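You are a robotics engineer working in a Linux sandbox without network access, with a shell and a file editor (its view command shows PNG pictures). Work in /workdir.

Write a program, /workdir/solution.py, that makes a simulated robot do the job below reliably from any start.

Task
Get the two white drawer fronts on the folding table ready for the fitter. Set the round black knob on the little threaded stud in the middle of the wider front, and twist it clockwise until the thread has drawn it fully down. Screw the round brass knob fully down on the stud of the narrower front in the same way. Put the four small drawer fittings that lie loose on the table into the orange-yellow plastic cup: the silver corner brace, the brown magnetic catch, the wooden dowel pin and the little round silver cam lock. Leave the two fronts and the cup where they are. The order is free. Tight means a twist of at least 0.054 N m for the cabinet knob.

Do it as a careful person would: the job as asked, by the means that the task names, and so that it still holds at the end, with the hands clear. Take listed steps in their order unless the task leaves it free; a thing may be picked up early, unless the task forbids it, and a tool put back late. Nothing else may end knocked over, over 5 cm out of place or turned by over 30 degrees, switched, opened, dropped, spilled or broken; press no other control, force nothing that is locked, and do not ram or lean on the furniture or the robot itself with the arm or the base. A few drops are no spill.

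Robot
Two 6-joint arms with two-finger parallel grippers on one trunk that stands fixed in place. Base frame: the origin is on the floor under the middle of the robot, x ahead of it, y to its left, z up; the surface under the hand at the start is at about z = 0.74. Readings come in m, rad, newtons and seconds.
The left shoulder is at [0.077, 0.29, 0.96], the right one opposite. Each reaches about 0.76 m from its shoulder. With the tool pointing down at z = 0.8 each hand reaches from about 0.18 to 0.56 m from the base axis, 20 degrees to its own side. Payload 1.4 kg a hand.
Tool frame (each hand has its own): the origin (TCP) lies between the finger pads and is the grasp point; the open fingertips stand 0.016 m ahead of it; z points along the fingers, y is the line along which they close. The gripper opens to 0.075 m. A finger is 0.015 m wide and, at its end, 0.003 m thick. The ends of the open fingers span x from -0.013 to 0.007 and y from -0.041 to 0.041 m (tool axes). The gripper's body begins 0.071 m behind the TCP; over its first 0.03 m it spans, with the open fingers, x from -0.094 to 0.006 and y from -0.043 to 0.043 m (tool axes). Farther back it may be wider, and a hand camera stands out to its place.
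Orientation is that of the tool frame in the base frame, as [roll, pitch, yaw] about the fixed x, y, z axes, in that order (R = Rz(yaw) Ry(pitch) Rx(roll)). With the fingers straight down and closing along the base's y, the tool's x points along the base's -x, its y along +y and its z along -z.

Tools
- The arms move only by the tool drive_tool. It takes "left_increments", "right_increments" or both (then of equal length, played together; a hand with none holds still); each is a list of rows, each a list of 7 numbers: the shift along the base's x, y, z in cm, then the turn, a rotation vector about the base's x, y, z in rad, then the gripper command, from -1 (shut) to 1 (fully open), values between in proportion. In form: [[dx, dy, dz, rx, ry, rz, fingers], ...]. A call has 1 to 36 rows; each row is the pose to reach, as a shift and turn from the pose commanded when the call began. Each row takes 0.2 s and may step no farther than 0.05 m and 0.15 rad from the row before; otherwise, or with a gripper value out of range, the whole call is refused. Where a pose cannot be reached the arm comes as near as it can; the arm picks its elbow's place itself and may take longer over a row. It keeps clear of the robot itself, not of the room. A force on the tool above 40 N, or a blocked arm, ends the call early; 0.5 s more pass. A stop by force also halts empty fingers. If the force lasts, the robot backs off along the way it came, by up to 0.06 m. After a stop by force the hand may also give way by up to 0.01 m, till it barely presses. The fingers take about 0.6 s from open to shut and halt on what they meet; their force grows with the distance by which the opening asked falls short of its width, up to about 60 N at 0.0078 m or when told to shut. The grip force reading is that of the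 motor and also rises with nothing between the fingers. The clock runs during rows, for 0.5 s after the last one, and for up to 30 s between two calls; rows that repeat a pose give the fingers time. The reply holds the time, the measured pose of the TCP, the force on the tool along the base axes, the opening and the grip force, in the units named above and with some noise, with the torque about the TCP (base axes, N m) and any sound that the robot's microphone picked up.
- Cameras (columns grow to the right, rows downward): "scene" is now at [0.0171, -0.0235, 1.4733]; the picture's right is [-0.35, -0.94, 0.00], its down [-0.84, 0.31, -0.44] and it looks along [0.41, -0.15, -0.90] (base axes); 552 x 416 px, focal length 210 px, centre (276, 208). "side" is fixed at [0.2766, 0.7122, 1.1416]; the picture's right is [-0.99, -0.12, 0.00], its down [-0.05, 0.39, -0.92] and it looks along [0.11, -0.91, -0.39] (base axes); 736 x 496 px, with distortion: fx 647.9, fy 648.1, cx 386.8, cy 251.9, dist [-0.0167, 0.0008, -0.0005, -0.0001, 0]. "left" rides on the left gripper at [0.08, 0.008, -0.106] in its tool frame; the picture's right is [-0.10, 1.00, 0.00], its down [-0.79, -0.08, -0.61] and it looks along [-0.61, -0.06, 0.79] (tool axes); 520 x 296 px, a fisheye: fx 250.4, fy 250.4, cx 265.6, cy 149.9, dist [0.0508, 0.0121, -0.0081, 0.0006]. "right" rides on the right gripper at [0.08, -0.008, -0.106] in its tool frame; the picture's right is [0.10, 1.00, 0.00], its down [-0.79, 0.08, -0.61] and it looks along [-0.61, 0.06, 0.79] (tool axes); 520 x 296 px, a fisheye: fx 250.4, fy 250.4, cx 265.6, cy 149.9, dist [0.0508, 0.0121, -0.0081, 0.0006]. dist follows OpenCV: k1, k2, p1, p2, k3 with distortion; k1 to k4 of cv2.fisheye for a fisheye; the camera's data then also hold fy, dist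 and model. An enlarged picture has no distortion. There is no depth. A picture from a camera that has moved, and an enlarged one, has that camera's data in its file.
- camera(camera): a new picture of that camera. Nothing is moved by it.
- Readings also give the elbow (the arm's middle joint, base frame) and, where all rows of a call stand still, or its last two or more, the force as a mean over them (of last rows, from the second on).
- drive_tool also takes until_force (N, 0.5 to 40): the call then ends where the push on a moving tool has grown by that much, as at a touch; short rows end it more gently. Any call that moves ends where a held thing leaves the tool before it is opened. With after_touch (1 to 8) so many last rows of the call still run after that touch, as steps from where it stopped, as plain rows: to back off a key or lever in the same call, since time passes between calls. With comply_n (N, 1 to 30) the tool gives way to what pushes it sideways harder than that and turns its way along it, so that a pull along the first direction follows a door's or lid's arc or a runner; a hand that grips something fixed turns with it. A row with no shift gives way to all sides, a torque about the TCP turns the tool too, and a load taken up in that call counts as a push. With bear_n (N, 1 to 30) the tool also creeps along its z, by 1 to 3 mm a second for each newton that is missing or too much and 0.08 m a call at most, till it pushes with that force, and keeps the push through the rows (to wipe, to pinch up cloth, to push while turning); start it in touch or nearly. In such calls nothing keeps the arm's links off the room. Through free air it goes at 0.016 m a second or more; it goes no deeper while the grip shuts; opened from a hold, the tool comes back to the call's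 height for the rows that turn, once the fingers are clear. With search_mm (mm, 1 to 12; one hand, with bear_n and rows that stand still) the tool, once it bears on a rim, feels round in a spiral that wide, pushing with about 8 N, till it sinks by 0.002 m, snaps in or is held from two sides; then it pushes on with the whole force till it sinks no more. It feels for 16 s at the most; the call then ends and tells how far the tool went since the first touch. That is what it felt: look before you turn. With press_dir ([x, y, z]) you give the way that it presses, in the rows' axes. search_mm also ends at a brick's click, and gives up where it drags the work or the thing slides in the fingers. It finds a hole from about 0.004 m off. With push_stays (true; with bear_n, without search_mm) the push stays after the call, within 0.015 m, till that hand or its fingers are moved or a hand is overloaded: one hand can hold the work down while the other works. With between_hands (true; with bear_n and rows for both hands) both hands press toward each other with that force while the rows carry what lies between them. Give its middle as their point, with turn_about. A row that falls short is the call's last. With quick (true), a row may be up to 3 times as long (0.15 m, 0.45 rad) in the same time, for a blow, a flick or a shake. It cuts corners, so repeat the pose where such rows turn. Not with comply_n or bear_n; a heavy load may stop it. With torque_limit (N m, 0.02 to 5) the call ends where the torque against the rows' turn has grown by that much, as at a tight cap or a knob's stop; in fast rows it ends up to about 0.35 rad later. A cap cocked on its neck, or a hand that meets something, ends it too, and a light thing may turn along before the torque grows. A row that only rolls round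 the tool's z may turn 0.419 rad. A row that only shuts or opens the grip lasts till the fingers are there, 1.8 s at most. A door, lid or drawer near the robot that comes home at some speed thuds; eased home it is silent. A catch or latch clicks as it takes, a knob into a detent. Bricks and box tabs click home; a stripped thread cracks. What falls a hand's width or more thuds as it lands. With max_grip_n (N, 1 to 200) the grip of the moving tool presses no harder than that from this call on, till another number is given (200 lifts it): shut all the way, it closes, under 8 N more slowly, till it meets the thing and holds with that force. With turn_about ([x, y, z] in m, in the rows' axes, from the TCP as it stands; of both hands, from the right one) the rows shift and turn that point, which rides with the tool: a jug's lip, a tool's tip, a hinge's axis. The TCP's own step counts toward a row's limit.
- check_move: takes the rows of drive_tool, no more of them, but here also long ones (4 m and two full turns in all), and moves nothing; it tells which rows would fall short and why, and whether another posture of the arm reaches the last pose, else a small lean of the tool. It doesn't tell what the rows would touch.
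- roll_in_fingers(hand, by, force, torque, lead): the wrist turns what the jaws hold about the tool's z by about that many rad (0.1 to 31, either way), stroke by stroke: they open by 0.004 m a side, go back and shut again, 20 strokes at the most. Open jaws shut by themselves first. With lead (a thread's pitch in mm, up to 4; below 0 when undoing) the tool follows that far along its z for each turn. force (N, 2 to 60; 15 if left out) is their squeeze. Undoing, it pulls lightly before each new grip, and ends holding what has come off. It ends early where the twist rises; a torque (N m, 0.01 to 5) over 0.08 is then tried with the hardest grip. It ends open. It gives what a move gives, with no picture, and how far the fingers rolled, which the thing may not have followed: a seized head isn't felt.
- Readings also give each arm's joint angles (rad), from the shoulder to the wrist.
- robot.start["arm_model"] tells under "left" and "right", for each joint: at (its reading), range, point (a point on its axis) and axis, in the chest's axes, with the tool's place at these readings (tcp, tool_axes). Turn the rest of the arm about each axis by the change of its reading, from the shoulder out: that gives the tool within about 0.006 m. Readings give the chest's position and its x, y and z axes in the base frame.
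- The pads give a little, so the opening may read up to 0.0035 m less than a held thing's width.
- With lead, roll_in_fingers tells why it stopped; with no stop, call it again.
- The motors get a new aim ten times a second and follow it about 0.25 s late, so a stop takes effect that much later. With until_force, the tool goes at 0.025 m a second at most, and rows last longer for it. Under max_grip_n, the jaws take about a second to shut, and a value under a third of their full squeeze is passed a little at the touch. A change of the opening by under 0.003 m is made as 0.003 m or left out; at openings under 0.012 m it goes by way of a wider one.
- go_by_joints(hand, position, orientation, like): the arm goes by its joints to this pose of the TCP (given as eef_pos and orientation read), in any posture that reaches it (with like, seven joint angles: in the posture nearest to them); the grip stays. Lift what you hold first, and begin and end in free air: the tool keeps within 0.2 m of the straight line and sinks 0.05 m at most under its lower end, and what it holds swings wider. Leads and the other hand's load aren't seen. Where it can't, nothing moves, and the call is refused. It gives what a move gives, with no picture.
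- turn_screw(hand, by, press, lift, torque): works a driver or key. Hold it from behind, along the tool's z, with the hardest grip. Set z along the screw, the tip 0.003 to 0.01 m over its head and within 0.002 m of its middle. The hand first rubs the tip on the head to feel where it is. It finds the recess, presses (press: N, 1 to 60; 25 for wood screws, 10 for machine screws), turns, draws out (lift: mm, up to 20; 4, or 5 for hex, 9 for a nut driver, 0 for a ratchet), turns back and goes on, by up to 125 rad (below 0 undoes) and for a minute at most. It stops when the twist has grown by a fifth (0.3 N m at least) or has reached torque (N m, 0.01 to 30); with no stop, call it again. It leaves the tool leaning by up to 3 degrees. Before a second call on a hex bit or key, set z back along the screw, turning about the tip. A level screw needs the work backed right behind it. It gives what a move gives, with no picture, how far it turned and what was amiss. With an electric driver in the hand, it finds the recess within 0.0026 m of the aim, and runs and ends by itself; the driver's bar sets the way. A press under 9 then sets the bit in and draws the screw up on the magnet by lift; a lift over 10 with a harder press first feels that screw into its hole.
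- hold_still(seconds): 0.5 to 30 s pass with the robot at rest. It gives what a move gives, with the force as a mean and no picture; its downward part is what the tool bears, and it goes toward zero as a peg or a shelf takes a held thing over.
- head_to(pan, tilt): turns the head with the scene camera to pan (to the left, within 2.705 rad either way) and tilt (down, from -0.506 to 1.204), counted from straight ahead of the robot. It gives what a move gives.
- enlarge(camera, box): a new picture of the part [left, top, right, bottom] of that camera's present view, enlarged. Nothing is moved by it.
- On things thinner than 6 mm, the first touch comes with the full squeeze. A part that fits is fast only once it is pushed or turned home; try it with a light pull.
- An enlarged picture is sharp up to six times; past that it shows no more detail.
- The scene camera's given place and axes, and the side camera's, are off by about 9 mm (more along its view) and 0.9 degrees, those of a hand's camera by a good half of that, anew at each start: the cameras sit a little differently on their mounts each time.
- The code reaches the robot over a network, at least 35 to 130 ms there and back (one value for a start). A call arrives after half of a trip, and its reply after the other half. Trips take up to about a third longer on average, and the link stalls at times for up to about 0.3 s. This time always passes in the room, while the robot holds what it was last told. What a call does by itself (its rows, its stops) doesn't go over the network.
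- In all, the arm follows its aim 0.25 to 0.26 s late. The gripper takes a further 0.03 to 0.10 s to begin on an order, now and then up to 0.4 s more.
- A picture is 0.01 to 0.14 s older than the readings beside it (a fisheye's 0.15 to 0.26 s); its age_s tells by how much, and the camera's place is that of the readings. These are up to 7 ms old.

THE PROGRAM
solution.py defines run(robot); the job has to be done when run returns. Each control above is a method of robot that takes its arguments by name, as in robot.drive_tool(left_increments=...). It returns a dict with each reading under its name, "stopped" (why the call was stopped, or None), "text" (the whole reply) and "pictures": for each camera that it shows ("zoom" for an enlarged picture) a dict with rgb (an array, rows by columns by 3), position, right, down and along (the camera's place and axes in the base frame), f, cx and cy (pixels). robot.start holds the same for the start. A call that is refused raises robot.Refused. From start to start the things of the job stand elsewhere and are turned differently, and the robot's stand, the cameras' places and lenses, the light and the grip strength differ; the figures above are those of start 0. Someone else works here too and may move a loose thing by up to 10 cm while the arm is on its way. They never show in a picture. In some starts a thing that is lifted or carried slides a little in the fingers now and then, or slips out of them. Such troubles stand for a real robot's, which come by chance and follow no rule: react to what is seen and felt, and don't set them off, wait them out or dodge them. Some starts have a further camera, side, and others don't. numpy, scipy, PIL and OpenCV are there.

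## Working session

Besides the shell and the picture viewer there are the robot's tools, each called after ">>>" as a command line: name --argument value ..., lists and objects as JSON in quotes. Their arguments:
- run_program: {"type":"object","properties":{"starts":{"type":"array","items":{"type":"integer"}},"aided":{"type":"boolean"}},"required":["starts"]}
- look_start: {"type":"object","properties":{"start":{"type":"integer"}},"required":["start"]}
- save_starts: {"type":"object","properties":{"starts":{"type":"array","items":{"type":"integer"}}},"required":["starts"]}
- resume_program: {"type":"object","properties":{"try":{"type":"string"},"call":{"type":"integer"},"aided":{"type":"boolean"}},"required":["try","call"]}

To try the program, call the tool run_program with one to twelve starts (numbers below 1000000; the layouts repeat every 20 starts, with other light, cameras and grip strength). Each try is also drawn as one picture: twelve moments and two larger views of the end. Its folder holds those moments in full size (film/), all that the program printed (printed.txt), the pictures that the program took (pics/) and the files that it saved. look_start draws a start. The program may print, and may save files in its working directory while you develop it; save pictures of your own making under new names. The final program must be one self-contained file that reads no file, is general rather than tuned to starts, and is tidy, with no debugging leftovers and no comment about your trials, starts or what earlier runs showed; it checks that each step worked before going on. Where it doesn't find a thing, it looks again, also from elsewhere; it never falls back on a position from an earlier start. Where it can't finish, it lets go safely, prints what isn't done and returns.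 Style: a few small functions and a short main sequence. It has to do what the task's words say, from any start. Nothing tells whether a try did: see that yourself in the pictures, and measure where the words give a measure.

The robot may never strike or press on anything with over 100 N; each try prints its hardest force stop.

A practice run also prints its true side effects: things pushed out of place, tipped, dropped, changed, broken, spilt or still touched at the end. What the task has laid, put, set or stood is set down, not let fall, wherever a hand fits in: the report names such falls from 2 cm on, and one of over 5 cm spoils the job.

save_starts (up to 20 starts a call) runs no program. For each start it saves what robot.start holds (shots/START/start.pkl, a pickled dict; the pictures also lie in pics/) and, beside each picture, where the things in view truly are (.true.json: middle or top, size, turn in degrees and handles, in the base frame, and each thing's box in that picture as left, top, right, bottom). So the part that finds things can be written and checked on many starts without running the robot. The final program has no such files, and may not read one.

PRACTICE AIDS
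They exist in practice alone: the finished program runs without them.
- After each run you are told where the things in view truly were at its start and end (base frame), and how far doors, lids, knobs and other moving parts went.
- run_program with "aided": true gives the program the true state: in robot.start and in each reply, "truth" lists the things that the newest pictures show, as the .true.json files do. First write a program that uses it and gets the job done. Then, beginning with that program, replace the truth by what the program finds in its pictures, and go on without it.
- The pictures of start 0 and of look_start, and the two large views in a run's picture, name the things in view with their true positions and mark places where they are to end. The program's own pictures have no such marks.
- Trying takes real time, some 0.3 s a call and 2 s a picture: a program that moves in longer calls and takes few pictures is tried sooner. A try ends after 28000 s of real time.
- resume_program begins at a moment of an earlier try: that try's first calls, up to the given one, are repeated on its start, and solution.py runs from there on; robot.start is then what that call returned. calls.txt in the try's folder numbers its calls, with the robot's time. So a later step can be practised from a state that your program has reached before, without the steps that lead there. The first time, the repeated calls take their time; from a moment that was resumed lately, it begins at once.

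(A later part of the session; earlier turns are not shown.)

>>> run_program --starts '[61,62,64,65,67,68,71,72,73,75,76,79]' --aided true

```text
start 61: the program ran to its end; ended at 1158 s after 622 calls; force stops 0; side effects: none; picture: runs/012_start61/film.png
truly, at the start (base frame, m): deep drawer front middle [0.46, -0.11, 0.749], turned 90.0 degrees; small drawer front middle [0.45, 0.19, 0.749], turned 90.0 degrees; corner brace middle [0.59, -0.15, 0.746], turned 0.0 degrees; parts cup middle [0.61, 0.04, 0.77], turned 0.0 degrees; magnetic catch middle [0.59, -0.08, 0.746], turned 0.0 degrees; dowel pin middle [0.58, 0.16, 0.745], turned 0.0 degrees; cam lock middle [0.58, 0.23, 0.746], turned 0.0 degrees; cabinet knob middle [0.32, 0.13, 0.754], turned 0.0 degrees; cabinet knob middle [0.32, -0.05, 0.754], turned 0.0 degrees; sash brush middle [0.541, -0.65, 0.748], turned 0.0 degrees
truly, at the end (base frame, m): deep drawer front middle [0.46, -0.107, 0.749], turned 87.0 degrees; small drawer front middle [0.454, 0.193, 0.749], turned 88.0 degrees; corner brace middle [0.625, 0.053, 0.763], turned 44.0 degrees; parts cup middle [0.615, 0.04, 0.77], turned 0.0 degrees; magnetic catch middle [0.615, 0.052, 0.75], turned 1.0 degrees; dowel pin middle [0.645, 0.025, 0.764], turned 155.0 degrees; cam lock middle [0.617, 0.021, 0.75], turned -10.0 degrees; cabinet knob middle [0.454, 0.193, 0.774], turned 116.0 degrees; sash brush middle [0.541, -0.65, 0.748], turned 0.0 degrees
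truly, parts that move: heat pump remote power button slides from 0 (shut) to 3 (open) mm: -0 at the start, -0 to -0 on the way, -0 at the end; left nail slides from 0 (shut) to 26 (open) mm: 0 at the start, 0 to 0 on the way, 0 at the end; heat pump remote warmer button slides from 0 (shut) to 3 (open) mm: -0 at the start, -0 to -0 on the way, -0 at the end
dowel: it is not in the fingers
dowel: it is not in the fingers
catch: the catch is not where it was
Done.

start 62: the program ran to its end; ended at 926 s after 580 calls; force stops 0; side effects: none; picture: runs/012_start62/film.png
truly, at the start (base frame, m): deep drawer front middle [0.41, -0.16, 0.749], turned 90.0 degrees; small drawer front middle [0.4, 0.14, 0.749], turned 90.0 degrees; corner brace middle [0.54, -0.2, 0.746], turned 0.0 degrees; parts cup middle [0.56, -0.01, 0.77], turned 0.0 degrees; magnetic catch middle [0.54, -0.13, 0.746], turned 0.0 degrees; dowel pin middle [0.53, 0.11, 0.745], turned 0.0 degrees; cam lock middle [0.53, 0.18, 0.746], turned 0.0 degrees; cabinet knob middle [0.27, -0.1, 0.754], turned 0.0 degrees; cabinet knob middle [0.27, 0.08, 0.754], turned 0.0 degrees
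truly, at the end (base frame, m): deep drawer front middle [0.409, -0.158, 0.749], turned 86.0 degrees; small drawer front middle [0.405, 0.142, 0.749], turned 85.0 degrees; corner brace middle [0.574, -0.002, 0.763], turned 24.0 degrees; parts cup middle [0.566, -0.013, 0.77], turned 0.0 degrees; magnetic catch middle [0.56, 0.003, 0.754], turned 49.0 degrees; dowel pin middle [0.582, -0.017, 0.749], turned -33.0 degrees; cam lock middle [0.592, -0.025, 0.76], turned -17.0 degrees; cabinet knob middle [0.409, -0.158, 0.774], turned 77.0 degrees; cabinet knob middle [0.405, 0.142, 0.774], turned 8.0 degrees; sash brush middle [0.491, -0.7, 0.748], turned 0.0 degrees; claw hammer middle [0.62, -0.416, 0.754], turned 12.0 degrees
truly, parts that move: heat pump remote power button slides from 0 (shut) to 3 (open) mm: -0 at the start, -0 to -0 on the way, -0 at the end; left nail slides from 0 (shut) to 26 (open) mm: 0 at the start, 0 to 0 on the way, 0 at the end
Done.

start 64: the program ran to its end; ended at 1070 s after 585 calls; force stops 0; side effects: none; picture: runs/012_start64/film.png
truly, at the start (base frame, m): deep drawer front middle [0.46, -0.26, 0.749], turned 90.0 degrees; small drawer front middle [0.45, 0.04, 0.749], turned 90.0 degrees; corner brace middle [0.59, -0.3, 0.746], turned 0.0 degrees; parts cup middle [0.61, -0.11, 0.77], turned 0.0 degrees; magnetic catch middle [0.59, -0.23, 0.746], turned 0.0 degrees; dowel pin middle [0.58, 0.01, 0.745], turned 0.0 degrees; cam lock middle [0.58, 0.08, 0.746], turned 0.0 degrees; cabinet knob middle [0.32, -0.2, 0.754], turned 0.0 degrees; cabinet knob middle [0.32, -0.02, 0.754], turned 0.0 degrees
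truly, at the end (base frame, m): deep drawer front middle [0.459, -0.26, 0.749], turned 88.0 degrees; small drawer front middle [0.449, 0.043, 0.749], turned 86.0 degrees; corner brace middle [0.626, -0.099, 0.766], turned 3.0 degrees; parts cup middle [0.611, -0.11, 0.77], turned 0.0 degrees; magnetic catch middle [0.624, -0.105, 0.752], turned 26.0 degrees; dowel pin middle [0.601, -0.092, 0.749], turned 30.0 degrees; cam lock middle [0.63, -0.124, 0.75], turned -25.0 degrees; cabinet knob middle [0.459, -0.26, 0.774], turned 84.0 degrees
truly, parts that move: middle nail slides from 0 (shut) to 26 (open) mm: 0 at the start, 0 to 0 on the way, 0 at the end; heat pump remote power button slides from 0 (shut) to 3 (open) mm: -0 at the start, -0 to -0 on the way, -0 at the end; heat pump remote warmer button slides from 0 (shut) to 3 (open) mm: -0 at the start, -0 to -0 on the way, -0 at the end; left nail slides from 0 (shut) to 26 (open) mm: 0 at the start, 0 to 0 on the way, 0 at the end; right nail slides from 0 (shut) to 26 (open) mm: 0 at the start, 0 to 0 on the way, 0 at the end; heat pump remote cooler button slides from 0 (shut) to 3 (open) mm: -0 at the start, -0 to -0 on the way, -0 at the end
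cam lock: it is not in the fingers
brass knob: the knob does not stay over the stud
Done.

start 65: the program ran to its end; ended at 903 s after 533 calls; force stops 0; side effects: none; picture: runs/012_start65/film.png
truly, at the start (base frame, m): deep drawer front middle [0.41, -0.16, 0.749], turned 90.0 degrees; small drawer front middle [0.4, 0.14, 0.749], turned 90.0 degrees; corner brace middle [0.54, -0.2, 0.746], turned 0.0 degrees; parts cup middle [0.56, -0.01, 0.77], turned 0.0 degrees; magnetic catch middle [0.54, -0.13, 0.746], turned 0.0 degrees; dowel pin middle [0.53, 0.11, 0.745], turned 0.0 degrees; cam lock middle [0.53, 0.18, 0.746], turned 0.0 degrees; cabinet knob middle [0.27, 0.08, 0.754], turned 0.0 degrees; cabinet knob middle [0.27, -0.1, 0.754], turned 0.0 degrees
truly, at the end (base frame, m): deep drawer front middle [0.413, -0.155, 0.749], turned 88.0 degrees; small drawer front middle [0.413, 0.151, 0.749], turned 87.0 degrees; corner brace middle [0.565, -0.023, 0.758], turned 51.0 degrees; parts cup middle [0.56, -0.01, 0.77], turned 0.0 degrees; magnetic catch middle [0.563, 0.001, 0.76], turned 29.0 degrees; dowel pin middle [0.565, 0.001, 0.749], turned -31.0 degrees; cam lock middle [0.587, -0.024, 0.751], turned 76.0 degrees; cabinet knob middle [0.413, -0.155, 0.774], turned -121.0 degrees; cabinet knob middle [0.413, 0.151, 0.774], turned 121.0 degrees; sash brush middle [0.491, -0.7, 0.748], turned 0.0 degrees; claw hammer middle [0.62, -0.416, 0.754], turned 12.0 degrees
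truly, parts that move: heat pump remote power button slides from 0 (shut) to 3 (open) mm: -0 at the start, -0 to -0 on the way, -0 at the end; left nail slides from 0 (shut) to 26 (open) mm: 0 at the start, 0 to 0 on the way, 0 at the end
Done.

start 67: the program ran to its end; ended at 884 s after 466 calls; force stops 0; side effects: none; picture: runs/012_start67/film.png
truly, at the start (base frame, m): deep drawer front middle [0.41, -0.26, 0.749], turned 90.0 degrees; small drawer front middle [0.4, 0.04, 0.749], turned 90.0 degrees; corner brace middle [0.54, -0.3, 0.746], turned 0.0 degrees; parts cup middle [0.56, -0.11, 0.77], turned 0.0 degrees; magnetic catch middle [0.54, -0.23, 0.746], turned 0.0 degrees; dowel pin middle [0.53, 0.01, 0.745], turned 0.0 degrees; cam lock middle [0.53, 0.08, 0.746], turned 0.0 degrees; cabinet knob middle [0.27, -0.02, 0.754], turned 0.0 degrees; cabinet knob middle [0.27, -0.2, 0.754], turned 0.0 degrees
truly, at the end (base frame, m): deep drawer front middle [0.412, -0.258, 0.749], turned 87.0 degrees; small drawer front middle [0.401, 0.04, 0.749], turned 84.0 degrees; corner brace middle [0.562, -0.108, 0.773], turned 23.0 degrees; parts cup middle [0.561, -0.11, 0.77], turned 0.0 degrees; magnetic catch middle [0.558, -0.105, 0.76], turned 22.0 degrees; dowel pin middle [0.559, -0.109, 0.749], turned 22.0 degrees; cam lock middle [0.576, -0.116, 0.75], turned -78.0 degrees; cabinet knob middle [0.412, -0.258, 0.774], turned 3.0 degrees; claw hammer middle [0.62, -0.516, 0.754], turned 12.0 degrees
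truly, parts that move: heat pump remote power button slides from 0 (shut) to 3 (open) mm: -0 at the start, -0 to -0 on the way, -0 at the end; heat pump remote warmer button slides from 0 (shut) to 3 (open) mm: -0 at the start, -0 to -0 on the way, -0 at the end; heat pump remote cooler button slides from 0 (shut) to 3 (open) mm: -0 at the start, -0 to -0 on the way, -0 at the end
Done.

start 68: the program ran to its end; ended at 999 s after 580 calls; force stops 0; side effects: none; picture: runs/012_start68/film.png
truly, at the start (base frame, m): deep drawer front middle [0.41, -0.16, 0.749], turned 90.0 degrees; small drawer front middle [0.4, 0.14, 0.749], turned 90.0 degrees; corner brace middle [0.54, -0.2, 0.746], turned 0.0 degrees; parts cup middle [0.56, -0.01, 0.77], turned 0.0 degrees; magnetic catch middle [0.54, -0.13, 0.746], turned 0.0 degrees; dowel pin middle [0.53, 0.11, 0.745], turned 0.0 degrees; cam lock middle [0.53, 0.18, 0.746], turned 0.0 degrees; cabinet knob middle [0.27, -0.1, 0.754], turned 0.0 degrees; cabinet knob middle [0.27, 0.08, 0.754], turned 0.0 degrees
truly, at the end (base frame, m): deep drawer front middle [0.41, -0.158, 0.749], turned 87.0 degrees; small drawer front middle [0.402, 0.148, 0.749], turned 85.0 degrees; corner brace middle [0.639, -0.034, 0.763], turned 34.0 degrees; parts cup middle [0.622, -0.044, 0.77], turned 0.0 degrees; magnetic catch middle [0.635, -0.046, 0.75], turned 43.0 degrees; dowel pin middle [0.616, -0.028, 0.748], turned 36.0 degrees; cam lock middle [0.642, -0.062, 0.751], turned -160.0 degrees; cabinet knob middle [0.41, -0.158, 0.774], turned -30.0 degrees; sash brush middle [0.491, -0.7, 0.748], turned 0.0 degrees; cabinet knob middle [0.402, 0.148, 0.774], turned 118.0 degrees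; claw hammer middle [0.62, -0.416, 0.754], turned 12.0 degrees
truly, parts that move: left nail slides from 0 (shut) to 26 (open) mm: 0 at the start, 0 to 0 on the way, 0 at the end; heat pump remote power button slides from 0 (shut) to 3 (open) mm: -0 at the start, -0 to -0 on the way, -0 at the end; heat pump remote warmer button slides from 0 (shut) to 3 (open) mm: -0 at the start, -0 to -0 on the way, -0 at the end; heat pump remote cooler button slides from 0 (shut) to 3 (open) mm: -0 at the start, -0 to -0 on the way, -0 at the end
dowel: the cup is not where it was
Done.

start 71: the program ran to its end; ended at 1030 s after 596 calls; force stops 0; side effects: none; picture: runs/012_start71/film.png
truly, at the start (base frame, m): deep drawer front middle [0.51, -0.11, 0.749], turned 90.0 degrees; small drawer front middle [0.5, 0.19, 0.749], turned 90.0 degrees; corner brace middle [0.64, -0.15, 0.746], turned 0.0 degrees; parts cup middle [0.66, 0.04, 0.77], turned 0.0 degrees; magnetic catch middle [0.64, -0.08, 0.746], turned 0.0 degrees; dowel pin middle [0.63, 0.16, 0.745], turned 0.0 degrees; cam lock middle [0.63, 0.23, 0.746], turned 0.0 degrees; cabinet knob middle [0.37, 0.13, 0.754], turned 0.0 degrees; cabinet knob middle [0.37, -0.05, 0.754], turned 0.0 degrees
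truly, at the end (base frame, m): deep drawer front middle [0.504, -0.112, 0.749], turned 86.0 degrees; small drawer front middle [0.496, 0.194, 0.749], turned 87.0 degrees; corner brace middle [0.675, 0.037, 0.752], turned -1.0 degrees; parts cup middle [0.66, 0.041, 0.77], turned 0.0 degrees; magnetic catch middle [0.654, 0.059, 0.752], turned 6.0 degrees; dowel pin middle [0.658, 0.014, 0.749], turned -4.0 degrees; cam lock middle [0.678, 0.023, 0.752], turned -16.0 degrees; cabinet knob middle [0.496, 0.194, 0.774], turned 115.0 degrees; sash brush middle [0.591, -0.65, 0.748], turned 0.0 degrees
truly, parts that move: heat pump remote power button slides from 0 (shut) to 3 (open) mm: -0 at the start, -0 to -0 on the way, -0 at the end; heat pump remote warmer button slides from 0 (shut) to 3 (open) mm: -0 at the start, -0 to -0 on the way, -0 at the end; heat pump remote cooler button slides from 0 (shut) to 3 (open) mm: -0 at the start, -0 to -0 on the way, -0 at the end
Done.

start 72: the program ran to its end; ended at 1437 s after 763 calls; force stops 0; side effects: corner brace was dropped, not set down; corner brace was let fall 6 cm into its place; picture: runs/012_start72/film.png
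truly, at the start (base frame, m): deep drawer front middle [0.51, -0.11, 0.749], turned 90.0 degrees; small drawer front middle [0.5, 0.19, 0.749], turned 90.0 degrees; corner brace middle [0.64, -0.15, 0.746], turned 0.0 degrees; parts cup middle [0.66, 0.04, 0.77], turned 0.0 degrees; magnetic catch middle [0.64, -0.08, 0.746], turned 0.0 degrees; dowel pin middle [0.63, 0.16, 0.745], turned 0.0 degrees; cam lock middle [0.63, 0.23, 0.746], turned 0.0 degrees; cabinet knob middle [0.37, 0.13, 0.754], turned 0.0 degrees; cabinet knob middle [0.37, -0.05, 0.754], turned 0.0 degrees
truly, at the end (base frame, m): deep drawer front middle [0.509, -0.108, 0.749], turned 88.0 degrees; small drawer front middle [0.508, 0.197, 0.749], turned 85.0 degrees; corner brace middle [0.631, -0.215, 0.752], turned 104.0 degrees; parts cup middle [0.66, 0.04, 0.77], turned 0.0 degrees; magnetic catch middle [0.649, 0.032, 0.757], turned 33.0 degrees; dowel pin middle [0.671, 0.036, 0.748], turned -37.0 degrees; cam lock middle [0.681, 0.033, 0.759], turned -16.0 degrees; cabinet knob middle [0.508, 0.197, 0.774], turned 112.0 degrees
truly, parts that move: middle nail slides from 0 (shut) to 26 (open) mm: 0 at the start, 0 to 0 on the way, 0 at the end; heat pump remote power button slides from 0 (shut) to 3 (open) mm: -0 at the start, -0 to -0 on the way, -0 at the end; heat pump remote warmer button slides from 0 (shut) to 3 (open) mm: -0 at the start, -0 to -0 on the way, -0 at the end
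brace: stopped in row 7 (right hand): the held thing left the tool; the commanded pose is now the measured one
brace: the brace is not where it was
black knob: the knob does not stay over the stud
brace: the brace is not where it was
brace: the brace is not where it was
brace: the brace is not where it was
Not done: brace.

start 73: the program ran to its end; ended at 1204 s after 658 calls; force stops 0; side effects: screw cup was pushed out of place; dowel pin was let fall 4 cm into its place; cam lock was let fall 4 cm into its place; picture: runs/012_start73/film.png
truly, at the start (base frame, m): deep drawer front middle [0.46, -0.21, 0.749], turned 90.0 degrees; small drawer front middle [0.45, 0.09, 0.749], turned 90.0 degrees; corner brace middle [0.59, -0.25, 0.746], turned 0.0 degrees; parts cup middle [0.61, -0.06, 0.77], turned 0.0 degrees; magnetic catch middle [0.59, -0.18, 0.746], turned 0.0 degrees; dowel pin middle [0.58, 0.06, 0.745], turned 0.0 degrees; cam lock middle [0.58, 0.13, 0.746], turned 0.0 degrees; cabinet knob middle [0.32, 0.03, 0.754], turned 0.0 degrees; cabinet knob middle [0.32, -0.15, 0.754], turned 0.0 degrees
truly, at the end (base frame, m): deep drawer front middle [0.457, -0.209, 0.749], turned 88.0 degrees; small drawer front middle [0.448, 0.094, 0.749], turned 88.0 degrees; corner brace middle [0.602, -0.119, 0.755], turned 4.0 degrees; parts cup middle [0.592, -0.131, 0.77], turned 27.0 degrees; magnetic catch middle [0.592, -0.185, 0.746], turned 1.0 degrees; dowel pin middle [0.583, -0.127, 0.748], turned -45.0 degrees; cam lock middle [0.567, -0.136, 0.752], turned -12.0 degrees; cabinet knob middle [0.457, -0.209, 0.774], turned 84.0 degrees
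truly, parts that move: heat pump remote power button slides from 0 (shut) to 3 (open) mm: -0 at the start, -0 to -0 on the way, -0 at the end; heat pump remote warmer button slides from 0 (shut) to 3 (open) mm: -0 at the start, -0 to -0 on the way, -0 at the end; heat pump remote cooler button slides from 0 (shut) to 3 (open) mm: -0 at the start, -0 to -0 on the way, -0 at the end
catch: the cup is not where it was
catch: the catch is not where it was
catch: the catch is not where it was
catch: out of reach
catch: out of reach
Not done: catch.

start 75: the program ran to its end; ended at 826 s after 462 calls; force stops 0; side effects: none; picture: runs/012_start75/film.png
truly, at the start (base frame, m): deep drawer front middle [0.46, -0.16, 0.749], turned 90.0 degrees; small drawer front middle [0.45, 0.14, 0.749], turned 90.0 degrees; corner brace middle [0.59, -0.2, 0.746], turned 0.0 degrees; parts cup middle [0.61, -0.01, 0.77], turned 0.0 degrees; magnetic catch middle [0.59, -0.13, 0.746], turned 0.0 degrees; dowel pin middle [0.58, 0.11, 0.745], turned 0.0 degrees; cam lock middle [0.58, 0.18, 0.746], turned 0.0 degrees; cabinet knob middle [0.32, -0.1, 0.754], turned 0.0 degrees; cabinet knob middle [0.32, 0.08, 0.754], turned 0.0 degrees
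truly, at the end (base frame, m): deep drawer front middle [0.456, -0.16, 0.749], turned 88.0 degrees; small drawer front middle [0.447, 0.149, 0.749], turned 86.0 degrees; corner brace middle [0.626, 0.001, 0.763], turned 28.0 degrees; parts cup middle [0.611, -0.009, 0.77], turned 0.0 degrees; magnetic catch middle [0.615, 0.007, 0.75], turned -5.0 degrees; dowel pin middle [0.609, -0.028, 0.748], turned -44.0 degrees; cam lock middle [0.631, -0.022, 0.75], turned -17.0 degrees; cabinet knob middle [0.456, -0.16, 0.774], turned 82.0 degrees; cabinet knob middle [0.447, 0.149, 0.774], turned 117.0 degrees
truly, parts that move: heat pump remote warmer button slides from 0 (shut) to 3 (open) mm: -0 at the start, -0 to -0 on the way, -0 at the end; heat pump remote power button slides from 0 (shut) to 3 (open) mm: -0 at the start, -0 to -0 on the way, -0 at the end; left nail slides from 0 (shut) to 26 (open) mm: 0 at the start, 0 to 0 on the way, 0 at the end
Done.

start 76: the program ran to its end; ended at 809 s after 438 calls; force stops 0; side effects: none; picture: runs/012_start76/film.png
truly, at the start (base frame, m): deep drawer front middle [0.36, -0.26, 0.749], turned 90.0 degrees; small drawer front middle [0.35, 0.04, 0.749], turned 90.0 degrees; corner brace middle [0.49, -0.3, 0.746], turned 0.0 degrees; parts cup middle [0.51, -0.11, 0.77], turned 0.0 degrees; magnetic catch middle [0.49, -0.23, 0.746], turned 0.0 degrees; dowel pin middle [0.48, 0.01, 0.745], turned 0.0 degrees; cam lock middle [0.48, 0.08, 0.746], turned 0.0 degrees; cabinet knob middle [0.22, -0.2, 0.754], turned 0.0 degrees; cabinet knob middle [0.22, -0.02, 0.754], turned 0.0 degrees
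truly, at the end (base frame, m): deep drawer front middle [0.359, -0.262, 0.749], turned 88.0 degrees; small drawer front middle [0.352, 0.043, 0.749], turned 86.0 degrees; corner brace middle [0.508, -0.11, 0.763], turned 23.0 degrees; parts cup middle [0.51, -0.109, 0.77], turned 0.0 degrees; magnetic catch middle [0.5, -0.113, 0.75], turned 23.0 degrees; dowel pin middle [0.519, -0.085, 0.748], turned -18.0 degrees; cam lock middle [0.52, -0.135, 0.752], turned -12.0 degrees; cabinet knob middle [0.359, -0.262, 0.774], turned 44.0 degrees; claw hammer middle [0.57, -0.516, 0.754], turned 12.0 degrees; sash brush middle [0.441, -0.8, 0.748], turned 0.0 degrees
truly, parts that move: heat pump remote power button slides from 0 (shut) to 3 (open) mm: -0 at the start, -0 to -0 on the way, -0 at the end; heat pump remote warmer button slides from 0 (shut) to 3 (open) mm: -0 at the start, -0 to -0 on the way, -0 at the end; heat pump remote cooler button slides from 0 (shut) to 3 (open) mm: -0 at the start, -0 to -0 on the way, -0 at the end
Done.

start 79: the program ran to its end; ended at 1470 s after 805 calls; force stops 0; side effects: front knob1 tipped; picture: runs/012_start79/film.png
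truly, at the start (base frame, m): deep drawer front middle [0.36, -0.26, 0.749], turned 90.0 degrees; small drawer front middle [0.35, 0.04, 0.749], turned 90.0 degrees; corner brace middle [0.49, -0.3, 0.746], turned 0.0 degrees; parts cup middle [0.51, -0.11, 0.77], turned 0.0 degrees; magnetic catch middle [0.49, -0.23, 0.746], turned 0.0 degrees; dowel pin middle [0.48, 0.01, 0.745], turned 0.0 degrees; cam lock middle [0.48, 0.08, 0.746], turned 0.0 degrees; cabinet knob middle [0.22, -0.02, 0.754], turned 0.0 degrees; cabinet knob middle [0.22, -0.2, 0.754], turned 0.0 degrees
truly, at the end (base frame, m): deep drawer front middle [0.36, -0.26, 0.749], turned 90.0 degrees; small drawer front middle [0.353, 0.048, 0.749], turned 88.0 degrees; corner brace middle [0.504, -0.088, 0.752], turned 39.0 degrees; parts cup middle [0.509, -0.105, 0.77], turned -1.0 degrees; magnetic catch middle [0.513, -0.107, 0.752], turned 46.0 degrees; dowel pin middle [0.52, -0.115, 0.749], turned 46.0 degrees; cam lock middle [0.528, -0.124, 0.75], turned -16.0 degrees; cabinet knob middle [0.249, -0.231, 0.753], turned 126.0 degrees; claw hammer middle [0.57, -0.516, 0.754], turned 12.0 degrees
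truly, parts that move: left nail slides from 0 (shut) to 26 (open) mm: 0 at the start, 0 to 0 on the way, 0 at the end; middle nail slides from 0 (shut) to 26 (open) mm: 0 at the start, 0 to 0 on the way, 0 at the end; heat pump remote power button slides from 0 (shut) to 3 (open) mm: -0 at the start, -0 to -0 on the way, -0 at the end; heat pump remote warmer button slides from 0 (shut) to 3 (open) mm: -0 at the start, -0 to -0 on the way, -0 at the end; heat pump remote cooler button slides from 0 (shut) to 3 (open) mm: -0 at the start, -0 to -0 on the way, -0 at the end
black knob: stopped in row 5 (right hand): the held thing left the tool; the commanded pose is now the measured one
black knob: the black knob is not where it was
Not done: black knob.
```

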